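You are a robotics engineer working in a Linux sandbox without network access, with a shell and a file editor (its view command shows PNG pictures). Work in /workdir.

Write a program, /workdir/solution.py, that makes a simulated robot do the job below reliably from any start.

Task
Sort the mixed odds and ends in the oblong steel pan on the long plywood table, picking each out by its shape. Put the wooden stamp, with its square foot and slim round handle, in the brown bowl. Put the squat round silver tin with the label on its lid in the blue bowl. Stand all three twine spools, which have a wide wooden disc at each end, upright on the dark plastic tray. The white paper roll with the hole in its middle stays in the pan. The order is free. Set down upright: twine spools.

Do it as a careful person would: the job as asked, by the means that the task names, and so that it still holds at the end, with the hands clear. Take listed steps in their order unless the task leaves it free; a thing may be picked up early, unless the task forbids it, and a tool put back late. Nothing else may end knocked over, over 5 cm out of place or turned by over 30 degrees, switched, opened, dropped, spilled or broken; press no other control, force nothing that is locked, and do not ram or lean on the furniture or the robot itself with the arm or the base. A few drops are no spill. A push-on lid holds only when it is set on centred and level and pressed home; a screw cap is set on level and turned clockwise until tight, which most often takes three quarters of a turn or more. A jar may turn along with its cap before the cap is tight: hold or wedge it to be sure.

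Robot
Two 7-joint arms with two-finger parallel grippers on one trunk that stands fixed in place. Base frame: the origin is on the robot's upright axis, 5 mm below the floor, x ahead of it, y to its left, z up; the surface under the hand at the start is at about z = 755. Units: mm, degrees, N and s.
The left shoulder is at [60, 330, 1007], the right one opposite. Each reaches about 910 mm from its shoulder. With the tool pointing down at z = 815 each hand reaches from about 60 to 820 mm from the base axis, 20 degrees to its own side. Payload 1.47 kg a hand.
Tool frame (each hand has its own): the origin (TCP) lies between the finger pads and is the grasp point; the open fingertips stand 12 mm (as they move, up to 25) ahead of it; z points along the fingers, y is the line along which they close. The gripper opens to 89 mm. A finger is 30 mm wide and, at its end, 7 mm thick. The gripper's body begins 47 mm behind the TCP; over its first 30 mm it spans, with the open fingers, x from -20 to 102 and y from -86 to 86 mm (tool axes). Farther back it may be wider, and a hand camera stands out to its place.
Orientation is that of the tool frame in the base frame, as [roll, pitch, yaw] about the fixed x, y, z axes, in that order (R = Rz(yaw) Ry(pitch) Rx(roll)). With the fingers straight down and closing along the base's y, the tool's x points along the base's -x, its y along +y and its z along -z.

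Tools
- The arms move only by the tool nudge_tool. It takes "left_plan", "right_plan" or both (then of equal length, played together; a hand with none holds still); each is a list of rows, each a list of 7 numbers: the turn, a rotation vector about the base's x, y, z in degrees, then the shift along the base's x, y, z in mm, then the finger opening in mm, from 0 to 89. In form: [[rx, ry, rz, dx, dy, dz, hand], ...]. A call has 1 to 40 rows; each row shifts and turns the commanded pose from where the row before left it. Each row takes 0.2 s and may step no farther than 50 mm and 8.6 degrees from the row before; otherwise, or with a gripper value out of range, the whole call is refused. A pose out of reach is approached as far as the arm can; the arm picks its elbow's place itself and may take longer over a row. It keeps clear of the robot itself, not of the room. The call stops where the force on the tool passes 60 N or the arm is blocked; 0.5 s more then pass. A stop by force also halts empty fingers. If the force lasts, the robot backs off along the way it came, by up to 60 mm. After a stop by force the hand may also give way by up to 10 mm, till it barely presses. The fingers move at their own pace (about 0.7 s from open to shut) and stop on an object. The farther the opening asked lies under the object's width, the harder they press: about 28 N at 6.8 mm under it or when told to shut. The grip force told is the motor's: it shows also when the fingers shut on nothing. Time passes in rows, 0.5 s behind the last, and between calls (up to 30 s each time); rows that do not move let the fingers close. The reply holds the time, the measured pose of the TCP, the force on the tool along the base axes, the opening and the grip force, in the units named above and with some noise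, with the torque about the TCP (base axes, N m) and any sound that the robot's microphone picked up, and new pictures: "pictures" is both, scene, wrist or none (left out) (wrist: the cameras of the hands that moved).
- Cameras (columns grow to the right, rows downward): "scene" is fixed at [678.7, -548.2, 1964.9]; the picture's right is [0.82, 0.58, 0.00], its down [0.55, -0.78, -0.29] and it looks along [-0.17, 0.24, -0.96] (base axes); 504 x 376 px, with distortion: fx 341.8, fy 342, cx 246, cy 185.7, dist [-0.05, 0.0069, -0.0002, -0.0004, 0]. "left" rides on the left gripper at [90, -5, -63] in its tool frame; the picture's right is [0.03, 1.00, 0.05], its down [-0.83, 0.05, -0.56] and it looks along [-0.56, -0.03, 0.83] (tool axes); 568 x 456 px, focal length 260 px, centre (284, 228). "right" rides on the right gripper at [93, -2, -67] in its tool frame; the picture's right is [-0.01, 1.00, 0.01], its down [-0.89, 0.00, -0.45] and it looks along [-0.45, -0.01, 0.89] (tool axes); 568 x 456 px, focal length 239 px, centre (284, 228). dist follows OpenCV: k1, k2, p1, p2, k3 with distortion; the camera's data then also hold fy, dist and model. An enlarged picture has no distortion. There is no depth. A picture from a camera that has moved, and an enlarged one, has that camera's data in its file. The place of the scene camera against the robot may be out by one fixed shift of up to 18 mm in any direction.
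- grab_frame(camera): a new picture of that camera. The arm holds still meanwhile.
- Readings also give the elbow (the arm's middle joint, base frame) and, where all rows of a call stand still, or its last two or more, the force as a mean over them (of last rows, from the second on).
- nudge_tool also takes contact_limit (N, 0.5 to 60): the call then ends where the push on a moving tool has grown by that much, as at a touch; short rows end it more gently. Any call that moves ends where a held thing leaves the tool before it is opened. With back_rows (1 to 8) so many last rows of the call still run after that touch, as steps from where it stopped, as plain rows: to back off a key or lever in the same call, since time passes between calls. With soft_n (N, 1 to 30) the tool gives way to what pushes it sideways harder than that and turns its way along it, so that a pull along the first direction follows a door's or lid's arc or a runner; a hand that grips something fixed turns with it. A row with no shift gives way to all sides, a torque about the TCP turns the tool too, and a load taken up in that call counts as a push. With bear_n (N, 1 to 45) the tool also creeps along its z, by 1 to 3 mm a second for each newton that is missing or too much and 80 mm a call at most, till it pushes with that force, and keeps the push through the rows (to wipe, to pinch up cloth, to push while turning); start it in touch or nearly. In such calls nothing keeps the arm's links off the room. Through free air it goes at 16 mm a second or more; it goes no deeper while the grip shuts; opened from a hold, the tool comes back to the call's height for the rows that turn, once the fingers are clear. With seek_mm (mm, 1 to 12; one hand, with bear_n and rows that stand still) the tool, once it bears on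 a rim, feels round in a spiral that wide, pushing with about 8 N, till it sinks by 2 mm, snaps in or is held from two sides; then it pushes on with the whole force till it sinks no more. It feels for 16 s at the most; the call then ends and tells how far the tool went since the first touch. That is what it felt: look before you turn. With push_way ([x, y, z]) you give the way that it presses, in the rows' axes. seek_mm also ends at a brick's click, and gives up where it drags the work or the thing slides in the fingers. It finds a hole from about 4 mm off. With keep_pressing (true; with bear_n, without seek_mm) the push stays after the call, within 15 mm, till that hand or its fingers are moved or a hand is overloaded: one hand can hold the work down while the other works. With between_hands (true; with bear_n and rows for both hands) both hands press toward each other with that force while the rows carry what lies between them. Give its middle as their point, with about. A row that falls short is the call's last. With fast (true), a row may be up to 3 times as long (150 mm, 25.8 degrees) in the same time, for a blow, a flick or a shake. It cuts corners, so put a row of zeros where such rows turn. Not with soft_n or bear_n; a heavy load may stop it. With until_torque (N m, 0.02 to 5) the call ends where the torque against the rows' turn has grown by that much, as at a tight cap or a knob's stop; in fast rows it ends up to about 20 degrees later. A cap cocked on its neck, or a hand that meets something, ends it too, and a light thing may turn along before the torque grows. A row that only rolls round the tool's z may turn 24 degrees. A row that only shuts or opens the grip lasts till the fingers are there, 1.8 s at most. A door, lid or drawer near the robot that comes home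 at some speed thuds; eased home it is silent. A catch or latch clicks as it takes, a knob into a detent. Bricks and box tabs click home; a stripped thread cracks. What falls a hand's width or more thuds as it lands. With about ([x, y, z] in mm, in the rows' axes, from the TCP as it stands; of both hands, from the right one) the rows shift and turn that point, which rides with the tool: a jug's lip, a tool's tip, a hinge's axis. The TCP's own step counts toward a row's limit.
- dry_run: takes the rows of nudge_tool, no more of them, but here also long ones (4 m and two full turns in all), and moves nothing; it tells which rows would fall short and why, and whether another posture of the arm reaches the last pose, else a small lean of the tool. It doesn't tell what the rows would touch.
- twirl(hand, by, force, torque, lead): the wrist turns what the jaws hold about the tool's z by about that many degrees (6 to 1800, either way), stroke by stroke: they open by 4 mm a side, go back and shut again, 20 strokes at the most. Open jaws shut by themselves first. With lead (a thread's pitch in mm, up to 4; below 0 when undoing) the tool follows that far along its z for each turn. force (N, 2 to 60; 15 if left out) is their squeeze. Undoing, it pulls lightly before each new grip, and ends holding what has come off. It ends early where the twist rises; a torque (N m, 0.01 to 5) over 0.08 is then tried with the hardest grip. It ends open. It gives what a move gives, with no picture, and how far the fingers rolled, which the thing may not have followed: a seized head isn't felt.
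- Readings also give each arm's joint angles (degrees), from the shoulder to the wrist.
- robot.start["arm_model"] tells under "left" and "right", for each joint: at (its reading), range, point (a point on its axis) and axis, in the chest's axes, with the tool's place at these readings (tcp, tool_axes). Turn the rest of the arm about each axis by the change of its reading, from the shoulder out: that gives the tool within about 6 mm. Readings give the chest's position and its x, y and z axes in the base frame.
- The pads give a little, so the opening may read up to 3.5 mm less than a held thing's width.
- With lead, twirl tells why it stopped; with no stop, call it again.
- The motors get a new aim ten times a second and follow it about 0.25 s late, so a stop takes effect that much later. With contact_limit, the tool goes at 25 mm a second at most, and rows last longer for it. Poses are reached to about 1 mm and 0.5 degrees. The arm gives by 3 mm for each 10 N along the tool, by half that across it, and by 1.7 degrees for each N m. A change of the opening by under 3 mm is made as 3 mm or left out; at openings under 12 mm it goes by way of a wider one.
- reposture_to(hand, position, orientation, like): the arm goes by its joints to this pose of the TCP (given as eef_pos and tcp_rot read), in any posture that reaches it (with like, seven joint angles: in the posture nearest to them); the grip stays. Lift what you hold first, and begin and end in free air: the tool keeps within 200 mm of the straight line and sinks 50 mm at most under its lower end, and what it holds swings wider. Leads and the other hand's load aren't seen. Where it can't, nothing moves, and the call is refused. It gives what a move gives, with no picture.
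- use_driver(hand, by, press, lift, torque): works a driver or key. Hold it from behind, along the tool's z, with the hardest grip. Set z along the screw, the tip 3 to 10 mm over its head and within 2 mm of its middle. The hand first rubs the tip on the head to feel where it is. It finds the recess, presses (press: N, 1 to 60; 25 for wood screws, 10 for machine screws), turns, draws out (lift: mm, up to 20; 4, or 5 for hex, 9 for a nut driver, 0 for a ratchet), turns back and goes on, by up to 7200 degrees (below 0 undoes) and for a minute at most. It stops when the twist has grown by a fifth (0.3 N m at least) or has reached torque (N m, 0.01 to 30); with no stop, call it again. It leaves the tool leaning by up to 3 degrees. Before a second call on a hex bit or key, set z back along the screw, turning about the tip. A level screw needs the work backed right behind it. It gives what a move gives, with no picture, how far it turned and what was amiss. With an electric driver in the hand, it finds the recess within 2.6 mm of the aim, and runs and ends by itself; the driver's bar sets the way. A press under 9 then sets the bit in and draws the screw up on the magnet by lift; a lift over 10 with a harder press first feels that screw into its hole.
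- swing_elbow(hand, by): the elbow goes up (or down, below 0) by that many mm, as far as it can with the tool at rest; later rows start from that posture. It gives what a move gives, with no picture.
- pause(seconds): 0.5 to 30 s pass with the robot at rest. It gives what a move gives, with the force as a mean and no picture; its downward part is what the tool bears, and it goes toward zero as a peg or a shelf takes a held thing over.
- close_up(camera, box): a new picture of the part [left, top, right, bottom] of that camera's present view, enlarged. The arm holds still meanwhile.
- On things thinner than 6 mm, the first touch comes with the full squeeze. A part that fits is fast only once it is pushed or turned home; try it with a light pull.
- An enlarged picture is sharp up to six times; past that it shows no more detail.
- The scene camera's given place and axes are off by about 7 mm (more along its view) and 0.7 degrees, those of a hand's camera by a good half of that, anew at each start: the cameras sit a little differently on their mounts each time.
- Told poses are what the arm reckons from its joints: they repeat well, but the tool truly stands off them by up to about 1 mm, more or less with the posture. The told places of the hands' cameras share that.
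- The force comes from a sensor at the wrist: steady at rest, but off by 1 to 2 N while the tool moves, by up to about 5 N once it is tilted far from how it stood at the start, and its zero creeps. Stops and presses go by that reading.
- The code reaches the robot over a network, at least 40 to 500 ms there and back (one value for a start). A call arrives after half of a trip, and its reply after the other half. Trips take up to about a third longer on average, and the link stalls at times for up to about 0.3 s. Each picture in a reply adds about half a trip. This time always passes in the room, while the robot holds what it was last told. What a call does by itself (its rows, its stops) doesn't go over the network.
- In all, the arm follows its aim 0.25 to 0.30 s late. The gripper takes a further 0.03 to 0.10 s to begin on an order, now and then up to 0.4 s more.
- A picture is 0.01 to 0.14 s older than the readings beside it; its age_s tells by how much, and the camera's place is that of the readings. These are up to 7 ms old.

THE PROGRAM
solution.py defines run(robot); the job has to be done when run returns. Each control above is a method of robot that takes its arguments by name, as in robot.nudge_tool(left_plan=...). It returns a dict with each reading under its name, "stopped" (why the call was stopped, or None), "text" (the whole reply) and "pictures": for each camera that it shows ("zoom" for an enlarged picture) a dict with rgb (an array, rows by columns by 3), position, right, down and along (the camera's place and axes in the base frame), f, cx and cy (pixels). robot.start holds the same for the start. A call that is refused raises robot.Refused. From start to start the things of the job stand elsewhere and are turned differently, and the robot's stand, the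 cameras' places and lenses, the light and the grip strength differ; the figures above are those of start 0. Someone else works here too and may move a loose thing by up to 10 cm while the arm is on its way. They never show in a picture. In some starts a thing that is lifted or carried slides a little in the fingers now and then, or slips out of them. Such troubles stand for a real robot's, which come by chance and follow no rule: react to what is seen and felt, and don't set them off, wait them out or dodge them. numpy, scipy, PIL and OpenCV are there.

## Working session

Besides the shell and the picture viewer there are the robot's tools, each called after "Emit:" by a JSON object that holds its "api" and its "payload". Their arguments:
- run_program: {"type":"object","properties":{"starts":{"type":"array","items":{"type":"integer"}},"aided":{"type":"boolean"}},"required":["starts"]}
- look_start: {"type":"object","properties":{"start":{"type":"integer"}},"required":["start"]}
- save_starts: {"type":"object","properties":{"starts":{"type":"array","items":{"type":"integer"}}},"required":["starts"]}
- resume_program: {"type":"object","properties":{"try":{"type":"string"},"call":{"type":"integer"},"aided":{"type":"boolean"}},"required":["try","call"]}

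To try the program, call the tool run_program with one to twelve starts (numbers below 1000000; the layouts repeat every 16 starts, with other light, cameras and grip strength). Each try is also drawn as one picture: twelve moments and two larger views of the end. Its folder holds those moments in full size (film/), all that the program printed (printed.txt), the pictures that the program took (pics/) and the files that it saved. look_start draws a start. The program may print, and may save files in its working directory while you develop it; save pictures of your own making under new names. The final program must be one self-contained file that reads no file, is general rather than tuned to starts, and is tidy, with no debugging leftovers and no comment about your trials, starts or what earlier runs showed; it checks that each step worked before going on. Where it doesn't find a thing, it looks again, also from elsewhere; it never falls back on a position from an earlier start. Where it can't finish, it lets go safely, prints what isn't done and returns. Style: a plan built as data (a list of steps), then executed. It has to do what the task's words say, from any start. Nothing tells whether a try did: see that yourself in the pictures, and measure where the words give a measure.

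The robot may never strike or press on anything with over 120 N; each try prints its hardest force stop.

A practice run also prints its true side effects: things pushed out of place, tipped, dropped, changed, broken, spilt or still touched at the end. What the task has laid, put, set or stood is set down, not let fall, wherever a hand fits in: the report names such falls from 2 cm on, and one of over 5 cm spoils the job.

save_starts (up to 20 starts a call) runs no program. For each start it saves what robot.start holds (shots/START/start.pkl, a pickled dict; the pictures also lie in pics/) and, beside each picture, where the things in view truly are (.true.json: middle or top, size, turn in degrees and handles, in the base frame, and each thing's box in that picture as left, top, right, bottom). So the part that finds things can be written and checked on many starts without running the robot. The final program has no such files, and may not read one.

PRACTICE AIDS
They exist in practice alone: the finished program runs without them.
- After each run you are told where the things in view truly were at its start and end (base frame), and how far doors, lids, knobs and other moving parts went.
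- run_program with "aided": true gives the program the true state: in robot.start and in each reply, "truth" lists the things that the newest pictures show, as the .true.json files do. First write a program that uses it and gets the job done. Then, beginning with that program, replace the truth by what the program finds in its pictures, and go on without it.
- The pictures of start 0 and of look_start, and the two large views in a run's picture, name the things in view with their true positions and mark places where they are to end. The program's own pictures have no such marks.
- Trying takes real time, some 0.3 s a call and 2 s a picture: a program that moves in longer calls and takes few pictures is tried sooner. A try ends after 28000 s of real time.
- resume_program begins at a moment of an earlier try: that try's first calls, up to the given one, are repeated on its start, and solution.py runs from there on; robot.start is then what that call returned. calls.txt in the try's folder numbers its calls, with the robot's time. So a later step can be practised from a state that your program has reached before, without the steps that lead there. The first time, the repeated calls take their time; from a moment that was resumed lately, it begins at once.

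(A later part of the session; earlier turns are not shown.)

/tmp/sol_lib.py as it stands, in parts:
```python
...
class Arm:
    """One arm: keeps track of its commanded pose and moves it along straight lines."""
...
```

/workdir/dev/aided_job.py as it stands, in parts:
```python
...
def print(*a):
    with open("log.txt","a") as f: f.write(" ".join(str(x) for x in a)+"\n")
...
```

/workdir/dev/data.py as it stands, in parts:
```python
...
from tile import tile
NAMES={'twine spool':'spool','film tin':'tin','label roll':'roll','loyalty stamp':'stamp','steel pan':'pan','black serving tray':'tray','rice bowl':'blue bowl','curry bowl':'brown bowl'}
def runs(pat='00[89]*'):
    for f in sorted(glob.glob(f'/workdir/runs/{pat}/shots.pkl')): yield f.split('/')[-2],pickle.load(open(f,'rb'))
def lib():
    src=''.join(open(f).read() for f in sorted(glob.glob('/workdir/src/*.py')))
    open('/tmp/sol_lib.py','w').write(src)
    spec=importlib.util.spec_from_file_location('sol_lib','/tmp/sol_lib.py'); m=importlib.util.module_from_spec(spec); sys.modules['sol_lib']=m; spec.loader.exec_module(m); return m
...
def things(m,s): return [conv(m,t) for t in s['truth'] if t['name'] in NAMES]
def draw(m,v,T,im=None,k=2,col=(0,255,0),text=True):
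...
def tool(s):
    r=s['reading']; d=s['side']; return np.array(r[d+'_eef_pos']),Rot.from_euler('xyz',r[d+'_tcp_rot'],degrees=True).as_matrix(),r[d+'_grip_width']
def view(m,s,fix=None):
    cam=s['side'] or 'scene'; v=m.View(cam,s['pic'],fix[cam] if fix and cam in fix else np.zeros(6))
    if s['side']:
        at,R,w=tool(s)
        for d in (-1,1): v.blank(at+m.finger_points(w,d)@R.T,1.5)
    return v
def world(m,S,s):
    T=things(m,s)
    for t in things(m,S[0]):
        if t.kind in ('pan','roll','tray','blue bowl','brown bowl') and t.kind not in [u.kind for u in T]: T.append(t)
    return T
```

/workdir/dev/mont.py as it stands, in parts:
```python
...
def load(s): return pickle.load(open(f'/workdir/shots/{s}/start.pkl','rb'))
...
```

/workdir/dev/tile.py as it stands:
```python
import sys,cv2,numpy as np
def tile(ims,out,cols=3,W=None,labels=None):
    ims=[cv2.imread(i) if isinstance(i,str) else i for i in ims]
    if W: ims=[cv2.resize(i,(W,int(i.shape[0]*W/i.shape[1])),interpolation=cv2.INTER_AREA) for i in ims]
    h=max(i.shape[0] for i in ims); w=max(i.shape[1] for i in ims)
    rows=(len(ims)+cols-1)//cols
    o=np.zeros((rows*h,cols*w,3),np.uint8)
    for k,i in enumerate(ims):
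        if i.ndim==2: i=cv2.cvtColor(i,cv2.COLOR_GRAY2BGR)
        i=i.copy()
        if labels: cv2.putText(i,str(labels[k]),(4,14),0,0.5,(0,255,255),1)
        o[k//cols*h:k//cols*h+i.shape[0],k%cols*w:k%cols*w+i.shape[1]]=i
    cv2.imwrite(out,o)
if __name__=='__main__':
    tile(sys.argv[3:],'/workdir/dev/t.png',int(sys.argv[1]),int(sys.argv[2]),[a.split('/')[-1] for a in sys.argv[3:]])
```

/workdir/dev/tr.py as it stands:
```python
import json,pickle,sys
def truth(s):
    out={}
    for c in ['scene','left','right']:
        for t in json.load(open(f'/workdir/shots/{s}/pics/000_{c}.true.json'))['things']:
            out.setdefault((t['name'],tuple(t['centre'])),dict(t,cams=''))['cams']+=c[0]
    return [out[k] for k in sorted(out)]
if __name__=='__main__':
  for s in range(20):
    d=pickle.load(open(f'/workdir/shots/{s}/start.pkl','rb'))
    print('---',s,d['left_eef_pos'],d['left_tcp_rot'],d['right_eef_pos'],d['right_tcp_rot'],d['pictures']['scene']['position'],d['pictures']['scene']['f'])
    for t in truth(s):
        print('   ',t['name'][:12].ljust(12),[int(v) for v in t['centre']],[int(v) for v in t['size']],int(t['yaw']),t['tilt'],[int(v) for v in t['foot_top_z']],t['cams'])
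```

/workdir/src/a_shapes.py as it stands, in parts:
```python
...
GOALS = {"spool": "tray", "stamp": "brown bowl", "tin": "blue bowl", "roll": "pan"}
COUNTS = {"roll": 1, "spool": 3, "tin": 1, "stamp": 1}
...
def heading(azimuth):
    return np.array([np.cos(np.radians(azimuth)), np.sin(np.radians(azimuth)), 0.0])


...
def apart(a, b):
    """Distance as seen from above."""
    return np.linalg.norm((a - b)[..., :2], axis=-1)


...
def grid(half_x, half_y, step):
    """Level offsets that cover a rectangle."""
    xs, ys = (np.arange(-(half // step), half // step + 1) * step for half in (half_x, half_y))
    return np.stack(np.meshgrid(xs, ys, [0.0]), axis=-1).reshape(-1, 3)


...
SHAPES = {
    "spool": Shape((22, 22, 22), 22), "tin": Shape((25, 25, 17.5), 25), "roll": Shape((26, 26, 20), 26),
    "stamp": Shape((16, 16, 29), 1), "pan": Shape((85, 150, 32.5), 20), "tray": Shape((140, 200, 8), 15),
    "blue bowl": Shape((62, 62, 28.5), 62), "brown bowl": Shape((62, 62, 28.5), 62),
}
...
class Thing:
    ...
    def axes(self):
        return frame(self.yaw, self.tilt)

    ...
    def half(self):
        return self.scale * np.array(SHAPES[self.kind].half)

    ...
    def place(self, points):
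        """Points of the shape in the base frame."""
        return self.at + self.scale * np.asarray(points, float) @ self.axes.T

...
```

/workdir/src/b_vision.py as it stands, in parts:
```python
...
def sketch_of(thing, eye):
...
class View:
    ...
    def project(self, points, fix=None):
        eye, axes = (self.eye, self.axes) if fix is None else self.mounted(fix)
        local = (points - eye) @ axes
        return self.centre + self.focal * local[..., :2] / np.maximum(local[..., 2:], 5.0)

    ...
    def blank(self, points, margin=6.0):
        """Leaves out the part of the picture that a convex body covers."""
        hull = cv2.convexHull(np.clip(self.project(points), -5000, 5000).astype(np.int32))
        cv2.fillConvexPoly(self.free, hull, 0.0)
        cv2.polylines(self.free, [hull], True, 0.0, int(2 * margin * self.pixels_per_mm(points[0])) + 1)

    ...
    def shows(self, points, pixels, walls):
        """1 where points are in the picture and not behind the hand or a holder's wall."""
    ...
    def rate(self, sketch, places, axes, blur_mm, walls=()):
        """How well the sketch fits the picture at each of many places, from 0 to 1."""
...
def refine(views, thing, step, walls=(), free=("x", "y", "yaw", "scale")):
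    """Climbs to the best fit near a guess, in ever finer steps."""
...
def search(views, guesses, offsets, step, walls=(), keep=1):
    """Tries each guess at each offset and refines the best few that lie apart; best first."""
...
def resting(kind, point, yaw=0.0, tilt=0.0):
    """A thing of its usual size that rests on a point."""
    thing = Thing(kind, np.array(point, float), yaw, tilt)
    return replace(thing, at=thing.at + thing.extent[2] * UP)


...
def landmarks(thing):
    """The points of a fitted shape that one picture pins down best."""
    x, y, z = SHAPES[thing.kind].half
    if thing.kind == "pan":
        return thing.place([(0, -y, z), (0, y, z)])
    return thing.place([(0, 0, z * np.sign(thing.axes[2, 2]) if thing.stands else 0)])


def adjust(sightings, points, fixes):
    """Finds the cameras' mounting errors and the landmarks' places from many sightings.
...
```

View /workdir/dev/t.png

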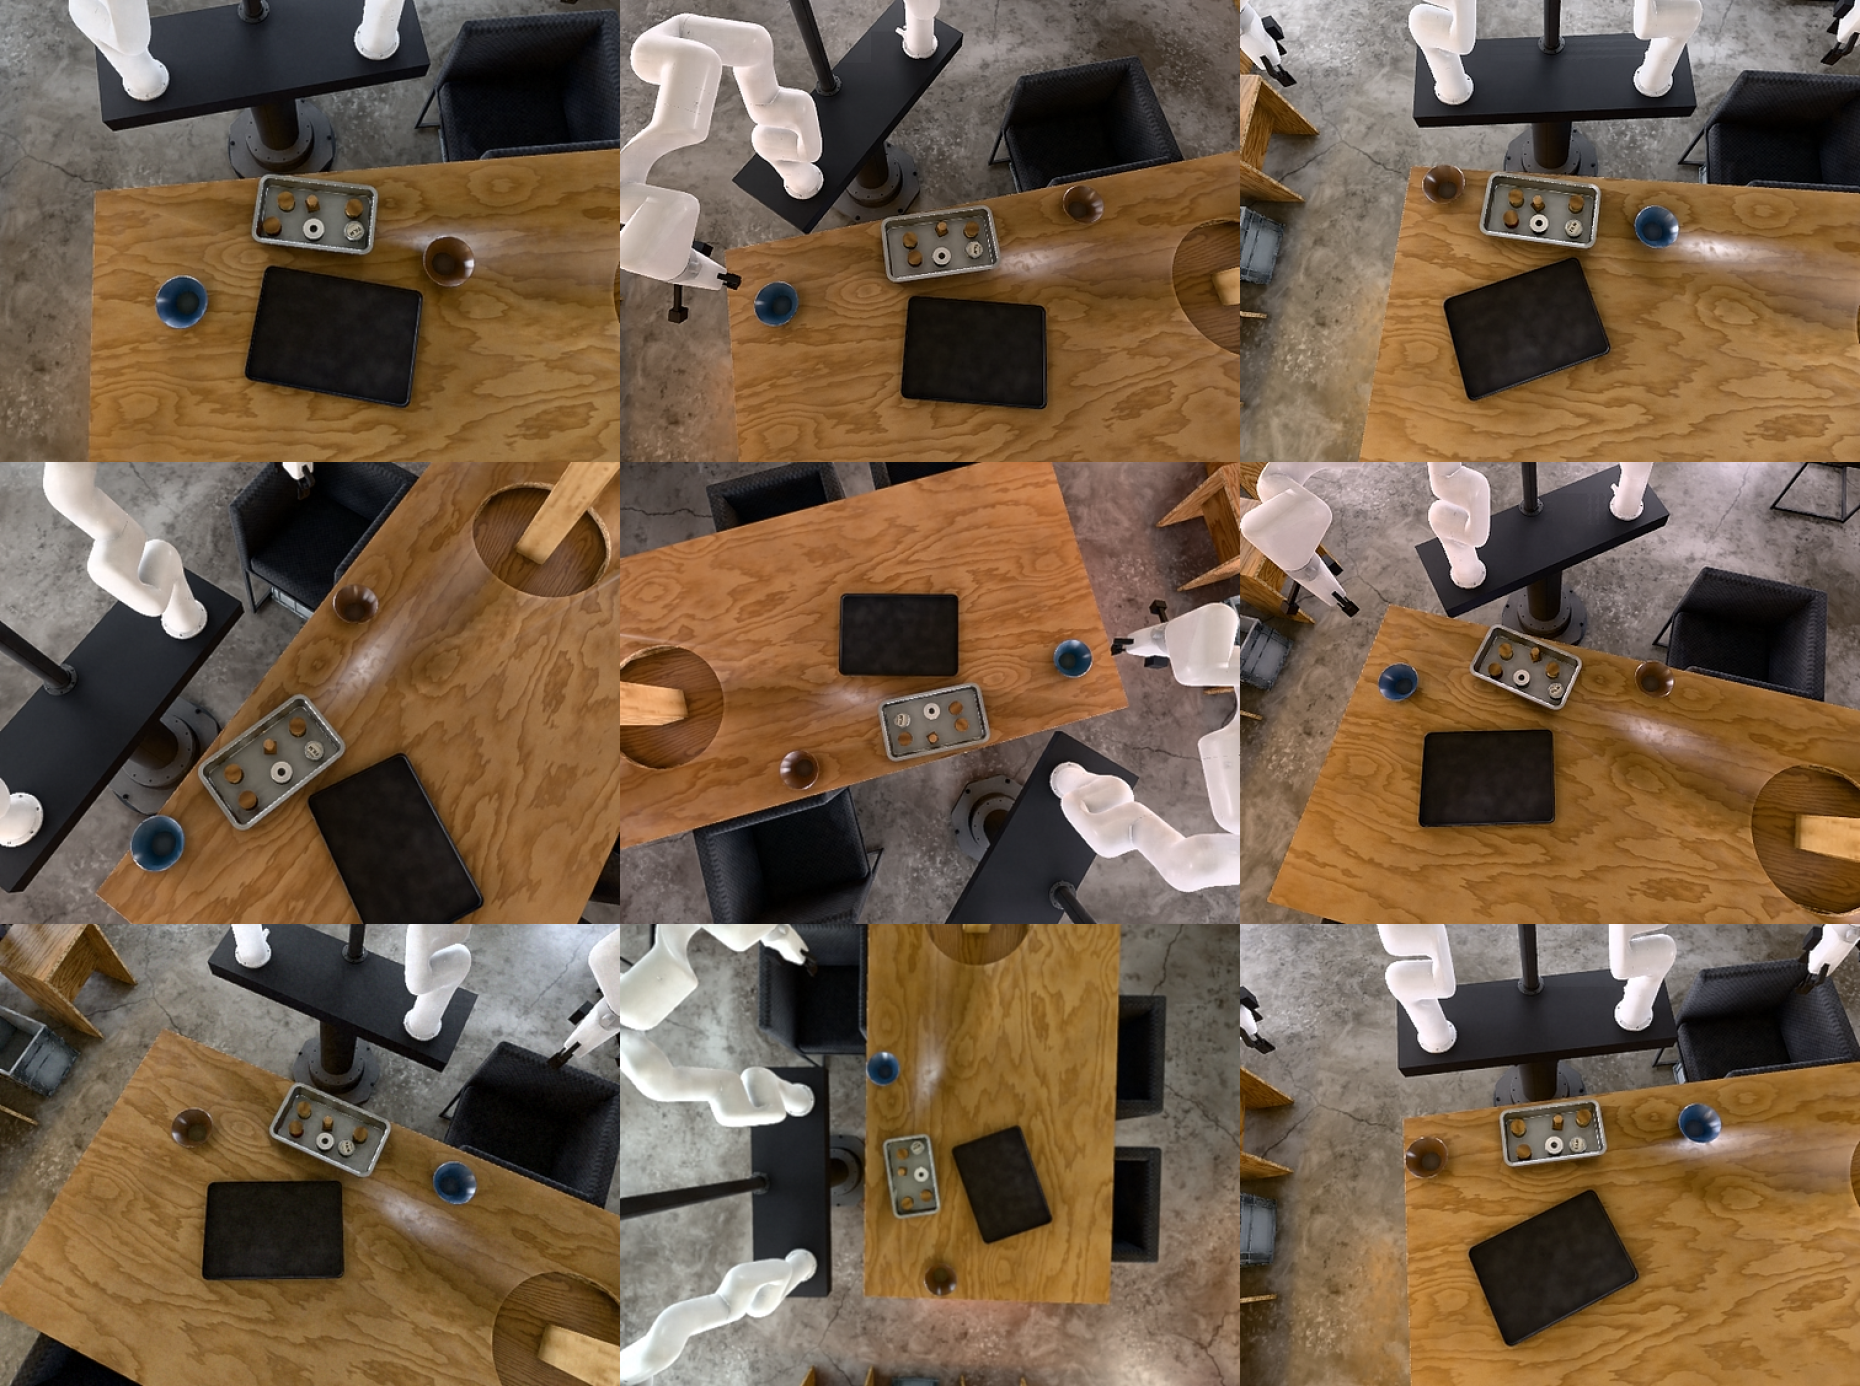

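View /workdir/dev/t2.png

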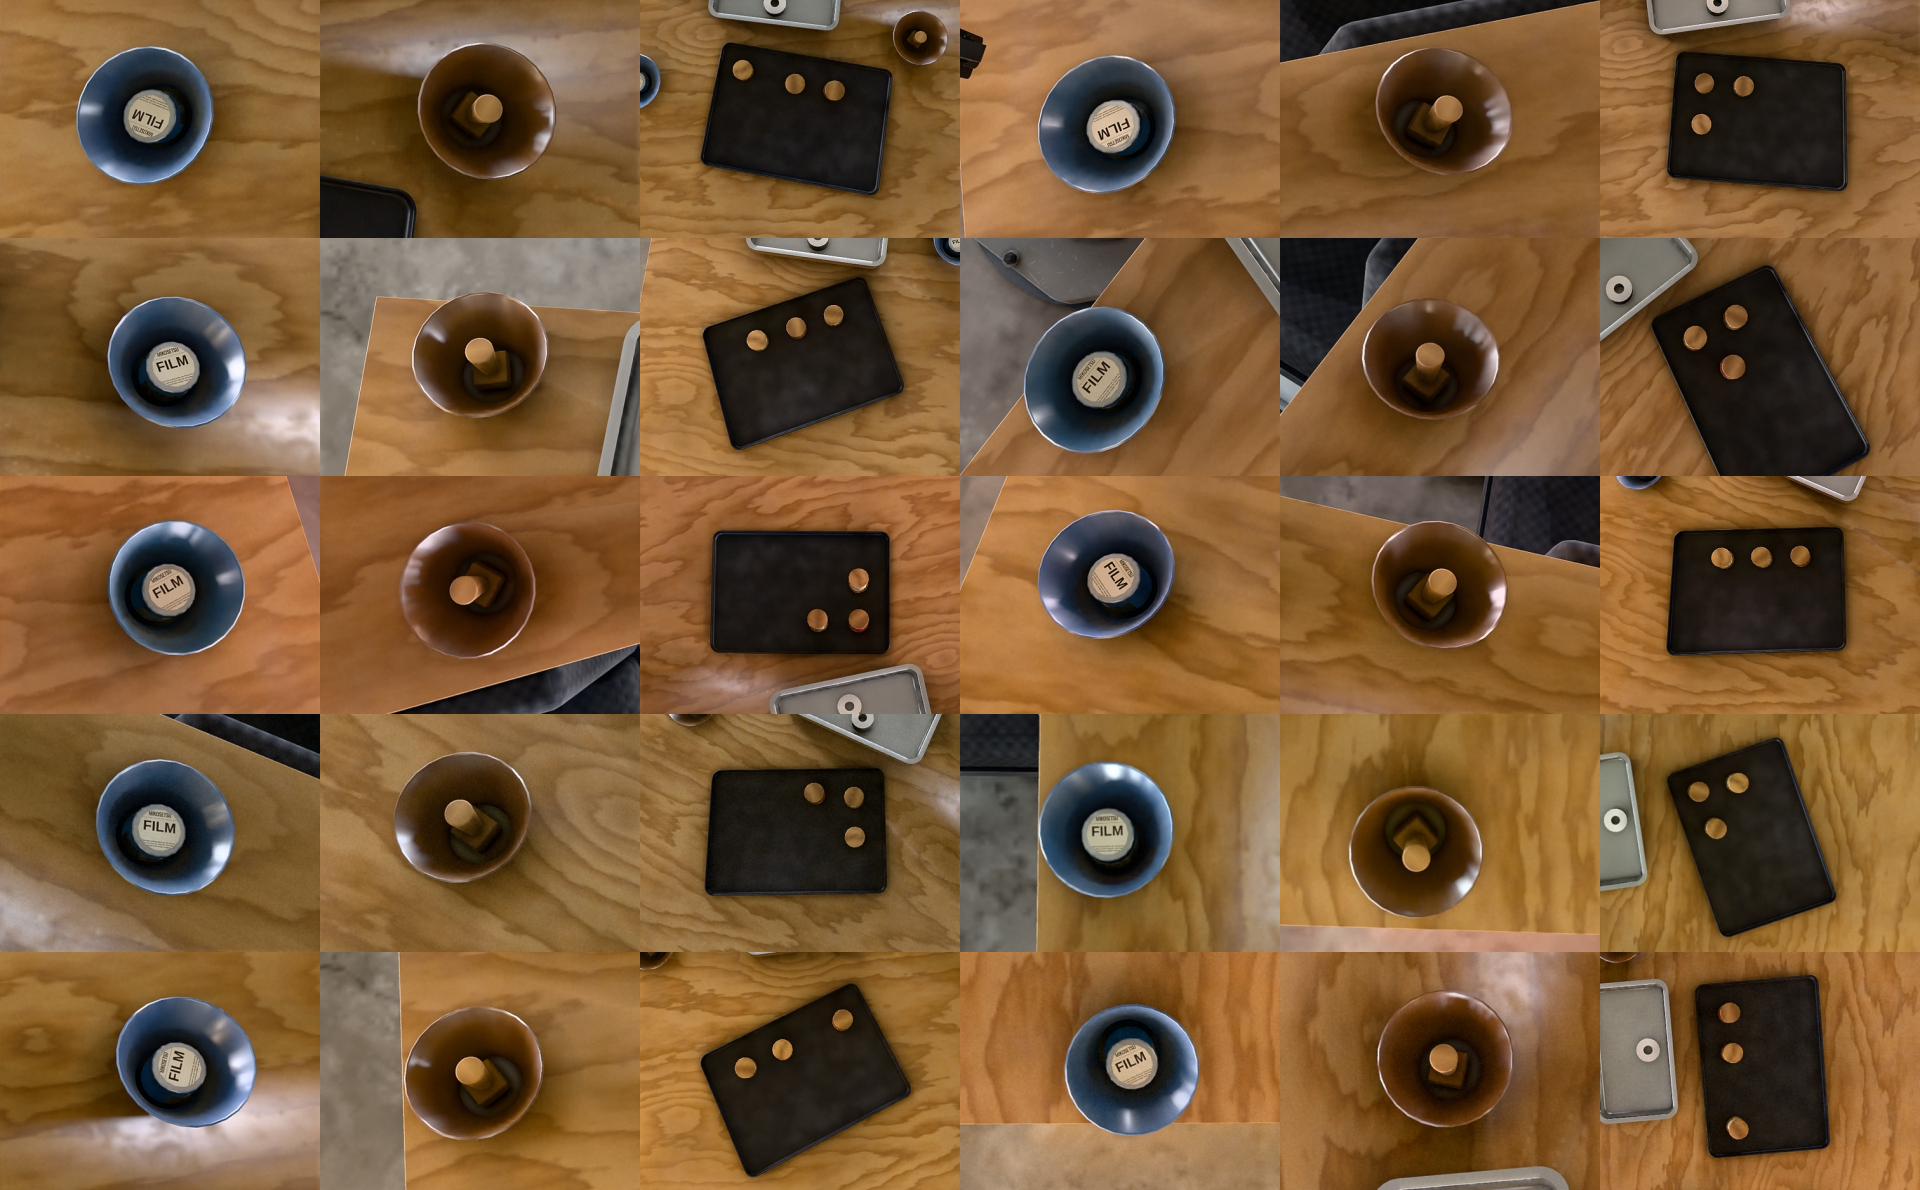

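```bash
cd /workdir && cat > dev/t_adj.py <<'E'
from data import *
import time
from dataclasses import replace
m=lib(); Z=np.zeros(6); FIX=pickle.load(open('fix.pkl','rb')); OUT={}
def find(view,kind,z=755):
    yaws=range(0,180,10) if kind in('pan','tray') else [0]
    step=20 if kind=='tray' else 14 if kind=='pan' else 9
    return m.search([view],[m.resting(kind,[650,0,z],y) for y in yaws],m.grid(500,950,step),step,keep=3)
for n,S in runs():
    t0=time.time()
    v=view(m,S[3]); pan=m.refine([v],find(view(m,S[2]),'pan')[0],5); marks=[pan]
    for k,c in m.COUNTS.items():
        G=[m.resting(k,[*pan.at[:2],759],y) for y in ((0,30,60) if k=='stamp' else (0,))]
        got=[]
        for f in m.search([v],G,m.grid(70,135,3)@pan.axes.T,3,[pan],keep=4):
            if all(m.apart(f.at,g.at)>30 for g in got+marks[1:]): got.append(f)
        marks+=got[:c]
    V=[v]+[view(m,s) for s in S if s['tag']=='cal']; sight=[]
    pts=np.concatenate([m.landmarks(t) for t in marks]); nums=[[0,1]]+[[k] for k in range(2,len(pts))]; sc=[]
    for w in V:
        p=m.search([w],[pan],m.grid(60,60,6),6)[0]; F=[p]
        for t in marks[1:]: F.append((m.search([w],[replace(t,at=t.at+p.at-pan.at)],m.grid(10,10,2.5),2.5,[p])+[None])[0])
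        for f,k in zip(F,nums):
            if f and f.score>0.45: sight.append((w,k,w.project(m.landmarks(f))))
        sc.append(' '.join(f'{int(f.score*100) if f else 0:2d}' for f in F))
    t1=time.time(); fix,P,miss=m.adjust(sight,pts,{c:Z for c in('left','right','scene')}); OUT[n]=fix
    T=things(m,S[0])+things(m,S[1]); TP=np.concatenate([m.landmarks(t) for t in T])
    err=np.array([p-TP[np.linalg.norm(TP-p,axis=1).argmin()] for p in P])
    z=np.median([p[2]-2*m.SHAPES[t.kind].half[2]-4 for p,t in zip(P[2:],marks[1:])]); tz=[t for t in T if t.kind=='tray'][0].bottom
    print(n,len(sight),'miss %.2f'%miss,'mean',err.mean(0).round(1),'max',abs(err).max(0).round(1),'dz %.1f'%(z-tz),'t %.1f %.1f'%(t1-t0,time.time()-t1),[ (c,(fix[c]-FIX[n][c])[:3].round(1).tolist()) for c in fix if c!='scene'])
    print('      ',' | '.join(sc[1:5]))
pickle.dump(OUT,open('fix_self.pkl','wb'))
E
cd dev; time python3 t_adj.py
```

```text
008_start3 46 miss 0.14 mean [-0.4  0.2 -1. ] max [1.9 1.3 6.1] dz -0.6 t 3.2 1.7 [('left', [0.5, 0.0, 0.8]), ('right', [-0.2, -1.9, 0.7])]
       35 79 83 85 62 56 64 | 35 85 74 75 70 66 60 | 35 74 72 70 34 66 55 | 68 78 70 66 81 71 58
009_start0 46 miss 0.19 mean [-0.3 -0.7 -1.3] max [0.8 1.8 2.2] dz -1.1 t 3.7 2.0 [('left', [0.9, -3.0, 1.2]), ('right', [0.4, -0.9, 1.4])]
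       61 75 78 73 64 60 63 | 68 87 83 73 73 60 73 | 61 80 73 72 71 64 64 | 71 81 73 77 77 67 63
009_start1 59 miss 0.17 mean [ 0.5 -0.2 -0.1] max [1.9 1.3 1.1] dz -0.5 t 3.5 2.1 [('left', [-1.2, 0.0, 1.4]), ('right', [0.2, -0.8, 1.3])]
       64 77 85 73 67 58 70 | 72 86 83 81 74 65 69 | 51 76 76 71 69 52 64 | 76 81 72 76 91 66 68
009_start13 34 miss 0.10 mean [-0.4 -0.3 -0.1] max [1.3 2.  0.8] dz 0.3 t 2.4 0.9 [('left', [-0.4, 0.6, -2.7])]
       67 81 86 87 56 57 62 | 62 86 75 77 70 66 69 | 65 74 73 68 60 63 55 | 67 80 71 70 83 42 68
009_start16 47 miss 0.16 mean [-0.1  0.1 -1.3] max [0.3 0.3 1.8] dz -1.2 t 3.6 2.2 [('left', [0.6, 0.4, 0.9]), ('right', [-0.6, -0.4, 0.6])]
       63 77 74 79 65 63 61 | 63 86 75 83 73 66 69 | 62 78 66 72 69 65 60 | 70 83 73 74 80 65 62
009_start2 49 miss 0.13 mean [ 0.3 -0.2 -0.2] max [1.3 0.7 1.2] dz -0.6 t 3.8 1.7 [('left', [-0.1, 1.0, -0.2]), ('right', [-0.8, -1.1, -0.3])]
       57 77 79 83 71 49 63 | 69 87 78 80 74 58 74 | 34 78 66 68 73 42 63 | 74 82 72 76 85 63 55
009_start4 55 miss 0.18 mean [-0.4 -0.5 -0.8] max [1.1 1.4 1.7] dz -0.5 t 3.5 3.6 [('left', [1.0, 0.2, -0.4]), ('right', [-0.0, 1.4, 1.7])]
       68 80 85 92 69 54 70 | 67 87 75 76 79 63 66 | 50 73 75 69 62 55 57 | 65 77 71 67 76 70 60
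009_start7 59 miss 0.10 mean [-0.3 -0.1  0.2] max [1.  0.6 0.8] dz -0.7 t 3.4 2.2 [('left', [0.4, 1.1, -0.2]), ('right', [1.3, 0.6, -0.2])]
       73 77 68 89 76 58 61 | 62 86 76 80 77 65 74 | 71 77 70 70 75 65 62 | 74 78 91 72 74 66 69
009_start8 56 miss 0.12 mean [-0.1 -0.9 -0.8] max [0.8 1.2 1.3] dz -1.2 t 3.3 2.0 [('left', [1.7, -0.9, 0.3]), ('right', [0.6, -0.4, 0.6])]
       62 74 84 69 71 56 53 | 65 88 77 76 70 66 64 | 64 71 69 68 71 40 51 | 79 79 72 67 90 66 61
009_start9 51 miss 0.16 mean [-0.1  0.2 -0.3] max [1.5 1.9 1.2] dz -0.5 t 3.0 1.8 [('left', [0.4, 0.2, 1.5]), ('right', [-0.1, -0.9, 1.5])]
       79 76 74 70 88 59 62 | 64 85 82 76 82 67 73 | 81 73 83 71 72 62 70 | 76 73 75 70 72 69 69
real	0m54.237s
user	1m10.888s
sys	0m0.653s
```

```bash
cd /workdir && ls dev/*.pkl src && cat > dev/t_track.py <<'E'
from data import *
import time,collections
from dataclasses import replace
m=lib(); FIX=pickle.load(open('fix_self.pkl','rb')); rng=np.random.default_rng(0); R=collections.defaultdict(list); bad=[]
def share(v,t,walls):
    sk=m.sketch_of(t,v.eye); P=t.place(sk.points)[None]; return float((v.shows(P,v.project(P),walls)[0]*sk.weights).sum()/sk.weights.sum())
for n,S in runs():
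    for s in S[4:]:
        ph=s['tag'].split()[0]
        if ph not in('hover','down','after','lift','carry','low'): continue
        v=view(m,s,FIX[n]); T=world(m,S,s); at,Rt,w=tool(s); kind=s['tag'].split()[1]
        c=[t for t in T if t.kind==kind]
        if not c: continue
        tgt=min(c,key=lambda t:m.apart(t.at,at)); walls=[t for t in T if t.kind in('pan','blue bowl','brown bowl')]
        if ph in('lift','carry','low'):
            if np.linalg.norm(tgt.at-at)>50: continue
            g=replace(tgt,at=tgt.at+Rt@[rng.uniform(-6,6),0,rng.uniform(-6,6)])
            f=m.refine([v],g,4,(),('x','y','z')); e=(f.at-tgt.at)@Rt; R['held',kind].append((f.score,*abs(e)))
            if abs(e).max()>4: bad.append((n,s['tag'],draw(m,v,[f],k=1)))
            if ph=='lift': continue
            v.blank(tgt.place(m.sketch_of(tgt,v.eye).points),2)
            H=[t for t in T if t.kind==m.GOALS[kind]][0]; g=replace(H,at=H.at+[*rng.uniform(-8,8,2),0])
            F=m.search([v],[g],m.grid(12,12,4),4); f=F[0] if F else g; e=f.at-H.at; R[ph,H.kind].append((f.score,*abs(e[:2]),share(v,H,())))
            if H.kind!='tray' and(abs(e).max()>3 or f.score<0.35): bad.append((n,s['tag'],draw(m,v,[f],k=1)))
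            continue
        for t in T:
            if t.kind not in m.COUNTS and t.kind!='pan': continue
            W=[] if t.kind=='pan' else walls; sh=share(v,t,W)
            if t is not tgt and (sh<(0.7 if W else 0.3) or m.apart(t.at,at)>(110 if W else 200)): continue
            g=replace(t,at=t.at+[*rng.uniform(-3,3,2),0]); F=m.search([v],[g],m.grid(6,6,2),2,W); f=F[0] if F else g; e=f.at-t.at
            R[ph,'target' if t is tgt else 'other',t.kind].append((f.score,*abs(e[:2]),sh))
            if abs(e).max()>3 or f.score<0.35: bad.append((n,s['tag'],draw(m,v,[f],k=1)))
            if t is tgt:
                for d in(20,40,70):
                    F=m.search([v],[replace(t,at=t.at+d*m.heading(rng.uniform(0,360)))],m.grid(6,6,2),2,W)
                    if not F or all(m.apart(F[0].at,u.at)>5 for u in T): R[ph,'false',t.kind].append((F[0].score if F else 0,0,0,0))
for k in sorted(R):
    A=np.array(R[k]); print(k,len(A),'score',np.percentile(A[:,0],[0,10,50,100]).round(2),'err med',np.median(A[:,1:],0).round(1),'max',A[:,1:].max(0).round(1),'min3',A[:,3].min().round(2))
print(len(bad)); tile([b[2] for b in bad[:24]],'t.png',6,330,[b[0][4:]+' '+b[1] for b in bad])
E
cd dev; time python3 t_track.py
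```

```text
dev/fix.pkl
dev/fix_self.pkl

src:
a_shapes.py
b_vision.py
c_arm.py
d_plan.py
('after', 'false', 'spool') 84 score [0.   0.   0.   0.47] err med [0. 0. 0.] max [0. 0. 0.] min3 0.0
('after', 'false', 'stamp') 30 score [0.   0.   0.   0.21] err med [0. 0. 0.] max [0. 0. 0.] min3 0.0
('after', 'false', 'tin') 30 score [0.   0.   0.   0.44] err med [0. 0. 0.] max [0. 0. 0.] min3 0.0
('after', 'other', 'spool') 12 score [0.58 0.67 0.69 0.79] err med [0.7 1.1 0.8] max [2.2 2.7 1. ] min3 0.72
('after', 'target', 'spool') 30 score [0.68 0.71 0.76 0.84] err med [0.5 0.2 1. ] max [1.6 1.5 1. ] min3 1.0
('after', 'target', 'stamp') 10 score [0.57 0.57 0.59 0.65] err med [0.4 0.5 1. ] max [0.8 0.7 1. ] min3 1.0
('after', 'target', 'tin') 10 score [0.61 0.63 0.66 0.69] err med [0.2 0.3 1. ] max [1. 1. 1.] min3 1.0
('carry', 'blue bowl') 10 score [0.69 0.72 0.77 0.82] err med [0.4 0.4 0.8] max [1.9 1.8 0.9] min3 0.68
('carry', 'brown bowl') 10 score [0.58 0.59 0.64 0.68] err med [0.5 0.3 0.9] max [1.6 1.2 0.9] min3 0.76
('carry', 'tray') 30 score [0.58 0.61 0.8  0.88] err med [1.4 0.9 0.4] max [7.9 8.5 0.6] min3 0.28
('down', 'false', 'spool') 94 score [0.   0.   0.   0.29] err med [0. 0. 0.] max [0. 0. 0.] min3 0.0
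('down', 'false', 'stamp') 30 score [0.   0.   0.   0.27] err med [0. 0. 0.] max [0. 0. 0.] min3 0.0
('down', 'false', 'tin') 31 score [0.   0.   0.   0.37] err med [0. 0. 0.] max [0. 0. 0.] min3 0.0
('down', 'other', 'pan') 3 score [0.44 0.45 0.5  0.6 ] err med [0.5 1.7 0.3] max [2.4 3.5 0.4] min3 0.32
('down', 'other', 'roll') 21 score [0.6  0.63 0.75 0.86] err med [0.4 0.4 1. ] max [1.4 1.4 1. ] min3 0.74
('down', 'other', 'spool') 12 score [0.46 0.59 0.67 0.73] err med [0.7 0.5 1. ] max [1.8 2.4 1. ] min3 0.75
('down', 'other', 'stamp') 3 score [0.39 0.44 0.63 0.63] err med [1.  2.2 0.9] max [1.2 2.8 1. ] min3 0.79
('down', 'other', 'tin') 5 score [0.48 0.49 0.55 0.59] err med [0.4 0.3 1. ] max [0.6 1.2 1. ] min3 1.0
('down', 'target', 'spool') 32 score [0.37 0.55 0.65 0.78] err med [0.5 0.4 1. ] max [2.3 1.5 1. ] min3 0.45
('down', 'target', 'stamp') 10 score [0.44 0.49 0.55 0.66] err med [0.4 0.6 1. ] max [1.3 2.  1. ] min3 1.0
('down', 'target', 'tin') 11 score [0.33 0.48 0.57 0.74] err med [1.  1.1 0.8] max [6.2 5.2 1. ] min3 0.31
('held', 'spool') 90 score [0.25 0.33 0.54 0.72] err med [1.9 0.5 1.3] max [15.5  4.3 16.4] min3 0.01
('held', 'stamp') 30 score [0.28 0.36 0.45 0.55] err med [3.5 0.9 2.6] max [13.9  3.7 13.1] min3 0.17
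('held', 'tin') 30 score [0.34 0.45 0.68 0.76] err med [1.  0.6 0.8] max [7.7 6.3 9.9] min3 0.01
('hover', 'false', 'spool') 94 score [0.   0.   0.   0.38] err med [0. 0. 0.] max [0. 0. 0.] min3 0.0
('hover', 'false', 'stamp') 30 score [0.   0.   0.   0.17] err med [0. 0. 0.] max [0. 0. 0.] min3 0.0
('hover', 'false', 'tin') 33 score [0.   0.   0.   0.31] err med [0. 0. 0.] max [0. 0. 0.] min3 0.0
('hover', 'other', 'pan') 53 score [0.49 0.57 0.67 0.86] err med [0.6 0.5 0.6] max [1.7 2.5 0.9] min3 0.33
('hover', 'other', 'roll') 30 score [0.68 0.73 0.79 0.88] err med [0.2 0.4 1. ] max [1.3 1.3 1. ] min3 0.78
('hover', 'other', 'spool') 24 score [0.61 0.64 0.7  0.85] err med [0.4 0.5 1. ] max [1.2 1.6 1. ] min3 0.76
('hover', 'other', 'stamp') 9 score [0.52 0.52 0.64 0.71] err med [0.3 0.5 1. ] max [0.9 1.5 1. ] min3 0.73
('hover', 'other', 'tin') 6 score [0.57 0.59 0.71 0.76] err med [0.2 0.4 1. ] max [0.7 0.7 1. ] min3 1.0
('hover', 'target', 'spool') 32 score [0.7  0.73 0.77 0.85] err med [0.3 0.4 1. ] max [1.1 1.7 1. ] min3 0.9
('hover', 'target', 'stamp') 10 score [0.55 0.6  0.65 0.76] err med [0.4 0.3 1. ] max [0.7 1.1 1. ] min3 1.0
('hover', 'target', 'tin') 11 score [0.56 0.57 0.59 0.66] err med [0.2 0.5 1. ] max [0.7 1.6 1. ] min3 0.75
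('low', 'blue bowl') 10 score [0.79 0.8  0.84 0.89] err med [1.2 0.7 0.7] max [2.7 2.1 0.7] min3 0.68
('low', 'brown bowl') 10 score [0.49 0.57 0.63 0.67] err med [0.5 0.6 0.6] max [4.7 2.  0.7] min3 0.64
('low', 'tray') 30 score [0.24 0.33 0.42 0.69] err med [3.1 2.5 0.2] max [ 7.9 13.1  0.3] min3 0.18
35
real	0m35.407s
user	0m35.122s
sys	0m0.328s
```

View /workdir/dev/t.png

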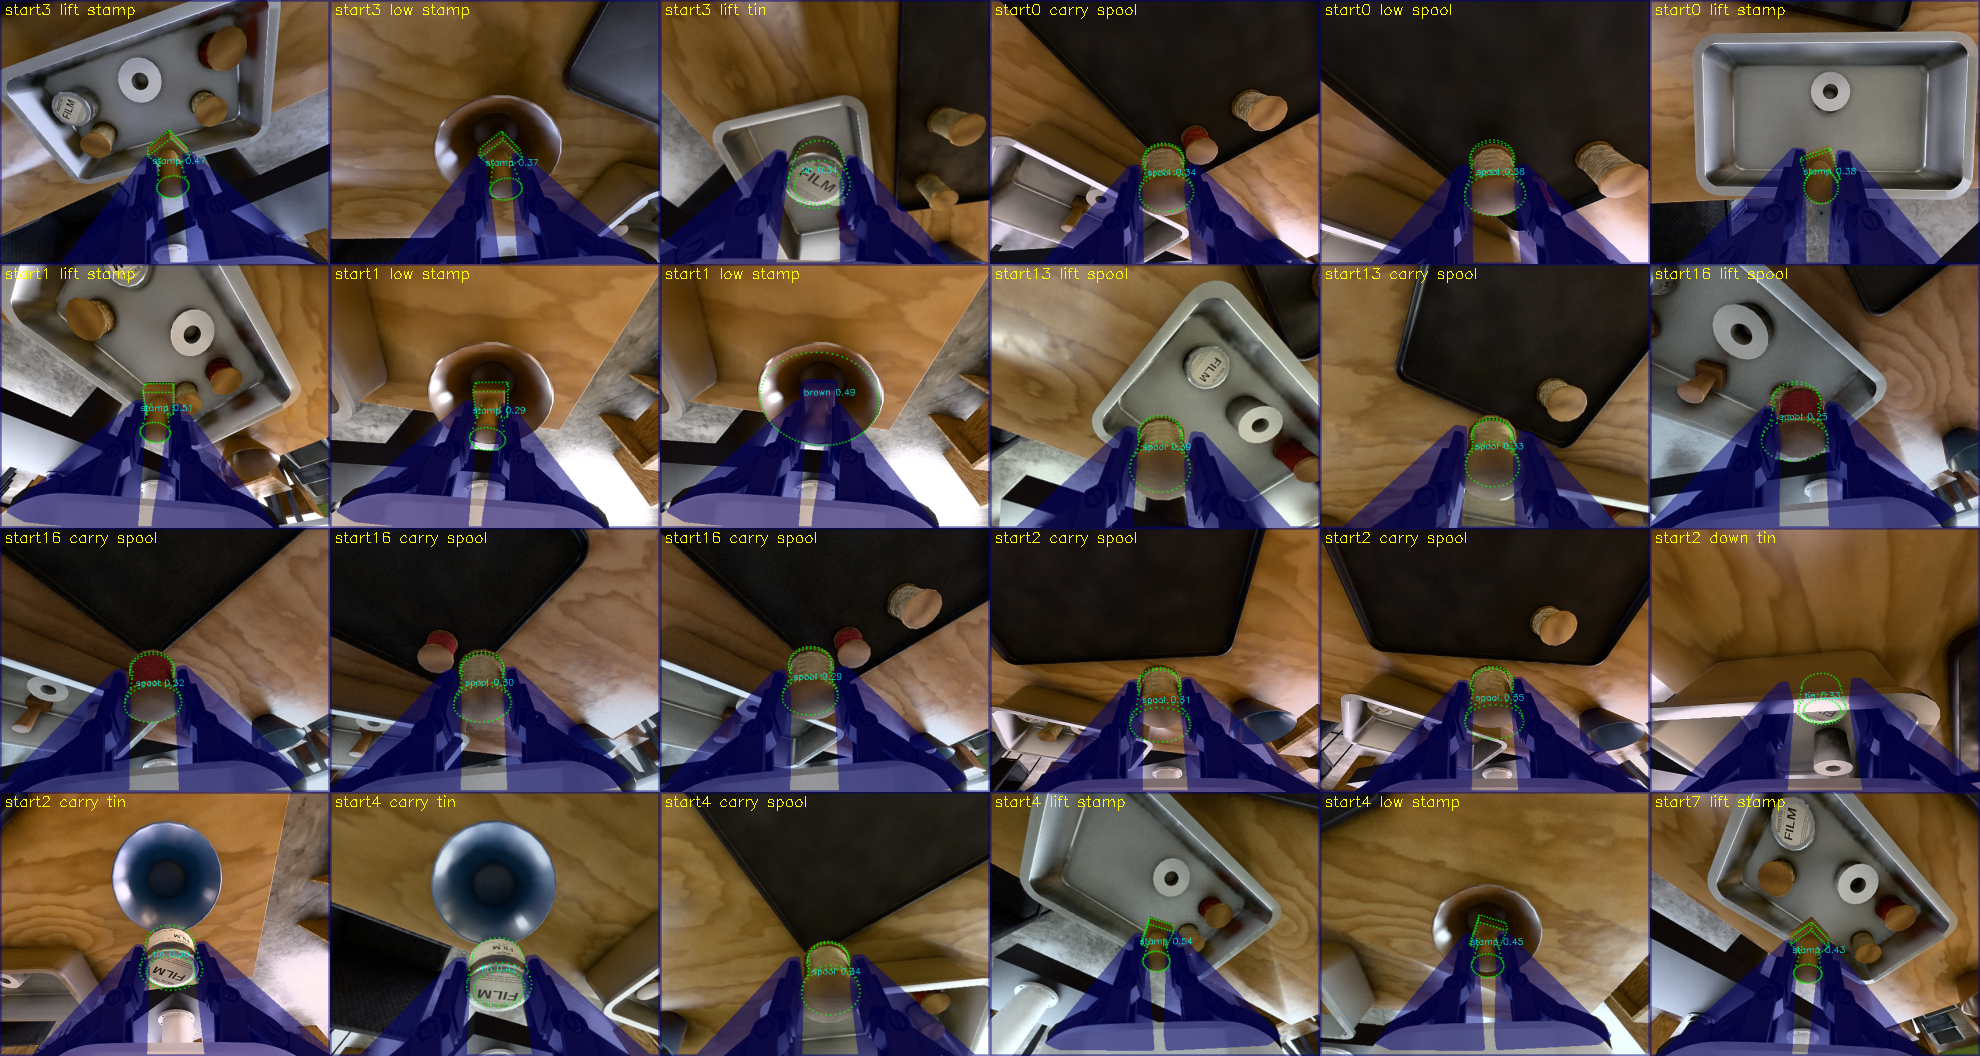

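```bash
cd /workdir && grep -h "^    lift" runs/00[89]*/log.txt | python3 -c "
import sys,re
for l in sys.stdin:
    v=[abs(int(x)) for g in re.findall(r'(?:lift|carry|low|set) \[(.*?)\]',l) for x in g.split(',')]
    if v and max(v)>3: print(l.strip()[:210])
"; cat > dev/t_held.py <<'E'
from data import *
import time,collections
from dataclasses import replace
m=lib(); FIX=pickle.load(open('fix_self.pkl','rb')); rng=np.random.default_rng(0); R=collections.defaultdict(list); bad=[]
for n,S in runs():
    for s in S[4:]:
        ph=s['tag'].split()[0]
        if ph not in('lift','carry','low'): continue
        v=view(m,s,FIX[n]); T=world(m,S,s); at,Rt,w=tool(s); kind=s['tag'].split()[1]
        c=[t for t in T if t.kind==kind]
        if not c: continue
        tgt=min(c,key=lambda t:m.apart(t.at,at))
        if np.linalg.norm(tgt.at-at)>50: continue
        for name in v.colours: v.colours[name]=np.maximum(v.colours[name],float(sys.argv[1]))
        g=replace(tgt,at=tgt.at+Rt@[rng.uniform(-6,6),0,rng.uniform(-6,6)])
        off=m.grid(14,14,1.5)[:,[0,2,1]]@Rt.T; sk=m.sketch_of(g,v.eye); sc=v.rate(sk,g.at+off,g.axes,1.0)
        f=m.refine([v],replace(g,at=g.at+off[sc.argmax()]),1,(),('x','y','z')); e=(f.at-tgt.at)@Rt; R[kind,ph].append((f.score,*abs(e)))
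        if abs(e).max()>4: bad.append((n,s['tag'],draw(m,v,[f],k=2)[400:,300:850]))
for k in sorted(R):
    A=np.array(R[k]); print(k,len(A),'score',np.percentile(A[:,0],[0,10,50,100]).round(2),'err med',np.median(A[:,1:],0).round(1),'max',A[:,1:].max(0).round(1))
print(len(bad)); tile([b[2] for b in bad[:18]],'t.png',6,330,[b[0][4:]+' '+b[1] for b in bad])
E
cd dev; python3 t_held.py 0; python3 t_held.py 1
```

```text
lift [-1, 0, 0] t0 w42.4; carry [-2, -1, 5] t0 w41.6; low [-2, 0, 5] t0 w41.6; set [-2, 0, 5] t0 w41.6; dz 5.4 free False; after [0. 0. 0.] t0
lift [-2, -9, 88] t0 w0.0
lift [0, 0, 0] t0 w49.6; carry [0, 0, 6] t0 w48.4; low [0, 0, 6] t0 w48.4; set [0, 0, 6] t0 w48.4; dz 6.8 free False; after [0. 0. 0.] t0
lift [-10, 10, 89] t0 w15.3
('spool', 'carry') 30 score [0.31 0.33 0.51 0.65] err med [1.6 0.3 1.2] max [5.3 1.5 6.4]
('spool', 'lift') 30 score [0.34 0.43 0.57 0.71] err med [1.5 0.4 1.5] max [3.7 1.5 3.6]
('spool', 'low') 30 score [0.32 0.38 0.55 0.67] err med [1.5 0.5 1.2] max [4.5 1.5 3.4]
('stamp', 'carry') 10 score [0.37 0.41 0.48 0.52] err med [3.3 0.3 2.3] max [13.3  0.9  8.9]
('stamp', 'lift') 10 score [0.38 0.43 0.49 0.56] err med [3.2 0.6 2.4] max [5.3 1.2 5.1]
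('stamp', 'low') 10 score [0.36 0.37 0.44 0.49] err med [2.8 0.9 1.2] max [13.9  1.5 10. ]
('tin', 'carry') 10 score [0.59 0.63 0.68 0.73] err med [0.8 0.5 0.8] max [1.5 1.3 2. ]
('tin', 'lift') 10 score [0.54 0.59 0.67 0.73] err med [0.8 0.5 0.3] max [2.3 1.2 2.6]
('tin', 'low') 10 score [0.57 0.61 0.69 0.76] err med [0.7 0.5 0.7] max [2.4 1.6 2.6]
16
('spool', 'carry') 30 score [0.46 0.53 0.6  0.74] err med [1.5 0.4 1. ] max [4.7 1.5 4.3]
('spool', 'lift') 30 score [0.56 0.58 0.65 0.78] err med [1.4 0.4 1.4] max [3.  1.5 3.6]
('spool', 'low') 30 score [0.53 0.59 0.64 0.76] err med [1.5 0.6 1.2] max [4.5 1.4 3.4]
('stamp', 'carry') 10 score [0.41 0.46 0.55 0.65] err med [3.8 0.2 2.7] max [13.5  0.9  8.9]
('stamp', 'lift') 10 score [0.5  0.52 0.56 0.66] err med [3.6 0.6 2.8] max [5.1 1.4 5.1]
('stamp', 'low') 10 score [0.47 0.51 0.54 0.6 ] err med [2.5 0.7 3.9] max [14.1  1.2 10. ]
('tin', 'carry') 10 score [0.64 0.67 0.73 0.76] err med [0.7 0.6 0.7] max [1.4 1.3 2. ]
('tin', 'lift') 10 score [0.56 0.62 0.69 0.73] err med [0.8 0.5 0.3] max [2.3 1.2 2.6]
('tin', 'low') 10 score [0.69 0.71 0.75 0.8 ] err med [0.7 0.5 0.8] max [2.1 1.6 2.6]
16
```

```bash
cd /workdir/dev && cat plantest.py && python3 - <<'E'
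from data import *
m=lib()
class R: pass
from tr import truth
for s in range(20):
    r=R(); r.start=pickle.load(open(f'/workdir/shots/{s}/start.pkl','rb')); a=m.Arm(r,'left'); b=m.Arm(r,'right')
    if s==0: print(a.span,a.hand_length,a.wrist_offset,r.start['arm_model']['left']['range'])
    T={NAMES[t['name']]:t for t in truth(s)}
    print(s,a.pose.at.round(),round(a.pose.azimuth),b.pose.at.round(),round(b.pose.azimuth),[[int(x) for x in T[k]['centre'][:2]] for k in m.HOLDERS])
E
sed -n 1,3p ../runs/009_start8/calls.txt | cut -c1-200; ls ../runs/009_start8
```

```text
import sys,pickle,time; sys.path[:0]=['/workdir','/workdir/dev']
from solution import *
from tr import truth
class R: pass
for s in range(16):
    r=R(); r.start=pickle.load(open(f'/workdir/shots/{s}/start.pkl','rb'))
    arms=[Arm(r,'left'),Arm(r,'right')]; L=[conv(t) for t in truth(s)]; table=Table()
    table.holders={t.kind:t for t in L if t.kind in HOLDERS}; table.things=[t for t in L if t.kind not in HOLDERS]; table.z=table.holders['tray'].bottom
    out=[]; t0=time.time()
    for n in range(5):
        todo=[t for t in table.things if table.holders[GOALS[t.kind]].outside_by(t.at)>0]
        Q=[(best_route(arms,t,table.holders[GOALS[t.kind]],table),t) for t in todo]; Q=[q for q in Q if q[0]]
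        if not Q: out.append('NONE '+str([t.kind for t in todo])); break
        q,t=max(Q,key=lambda q:q[0].merit); g=q.grasp
        out.append(f"{t.kind[:3]} {q.arm.side[0]} L{g.pose.lean} g{(g.opening-g.width)/2} m{g.merit:.1f}/{q.spot.merit:.1f}")
        t.at=carried(load_of(t,g.pose,g.width),q.spot.pose).at
    print(s,[round(a.pose.azimuth) for a in arms],' | '.join(out),round(time.time()-t0,1))
648.7880934116533 246.78928000000002 75.97165662676048 [[-175.0, 175.0], [-116.0, 118.0], [-175.0, 175.0], [-3.0, 181.0], [-175.0, 175.0], [-95.0, 178.0], [-175.0, 175.0]]
0 [ 463.  -10. 1065.] -180 [ 424. -440. 1107.] -180 [[801, -459], [549, -267], [271, -674], [836, 83]]
1 [ 440.  146. 1057.] -180 [ 395. -242. 1073.] 180 [[840, -115], [523, -60], [586, 264], [429, -339]]
2 [ 463.   -5. 1056.] -180 [ 354. -480. 1120.] -180 [[748, -560], [496, -308], [361, -686], [716, 37]]
3 [ 425.  183. 1022.] -180 [ 450. -106. 1038.] 180 [[841, 52], [545, 59], [696, -293], [721, 355]]
4 [ 441.  361. 1029.] 180 [ 462.  -36. 1115.] 180 [[894, 203], [564, 222], [550, 613], [739, -150]]
5 [ 399.  234. 1093.] -180 [ 386.  -66. 1105.] 180 [[780, 178], [483, 62], [498, 536], [587, -331]]
6 [ 456.  -80. 1050.] -180 [ 421. -501. 1018.] -180 [[743, -580], [492, -327], [363, -696], [722, -12]]
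7 [ 402.  229. 1041.] -180 [ 367. -136. 1080.] 180 [[857, -9], [515, 30], [411, 432], [620, -361]]
8 [ 470.  253. 1012.] -180 [ 416. -204. 1077.] 180 [[827, -43], [462, 4], [487, 436], [491, -365]]
9 [ 418.  200. 1039.] -180 [ 435. -158. 1023.] 180 [[809, 92], [512, 101], [701, -286], [453, 353]]
10 [ 414.  390. 1048.] 180 [ 463.  -12. 1119.] 180 [[825, 207], [518, 179], [695, 544], [500, -235]]
11 [ 410.  214. 1021.] -180 [ 380.  -95. 1102.] 180 [[832, 101], [505, 80], [517, -324], [585, 530]]
12 [ 407.  220. 1099.] -180 [ 375. -113. 1076.] 180 [[815, 95], [536, 69], [480, -218], [440, 490]]
13 [ 427.  337. 1023.] -180 [ 459.  -63. 1023.] 180 [[866, 113], [509, 128], [398, -177], [453, 609]]
14 [ 406.  222. 1083.] -180 [ 389.  -46. 1094.] 180 [[869, 134], [521, 105], [529, -201], [542, 436]]
15 [ 353.  170. 1114.] -180 [ 380.  -94. 1097.] 180 [[788, 77], [505, 90], [579, -305], [550, 447]]
16 [ 522.  -10. 1030.] -180 [ 352. -402. 1101.] -180 [[801, -459], [549, -267], [271, -674], [836, 83]]
17 [ 368.  132. 1112.] -180 [ 388. -252. 1095.] 180 [[840, -115], [523, -60], [586, 264], [429, -339]]
18 [ 390.  -38. 1099.] -180 [ 343. -449. 1120.] -180 [[748, -560], [496, -308], [361, -686], [716, 37]]
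19 [ 406.  221. 1044.] -180 [ 431. -170. 1049.] 180 [[841, 52], [545, 59], [696, -293], [721, 355]]
1 8.8 s nudge_tool
2 11.8 s nudge_tool
3 20.8 s nudge_tool
calls.txt
film
film.png
log.txt
pics
printed.txt
shots.pkl
solution.py
```

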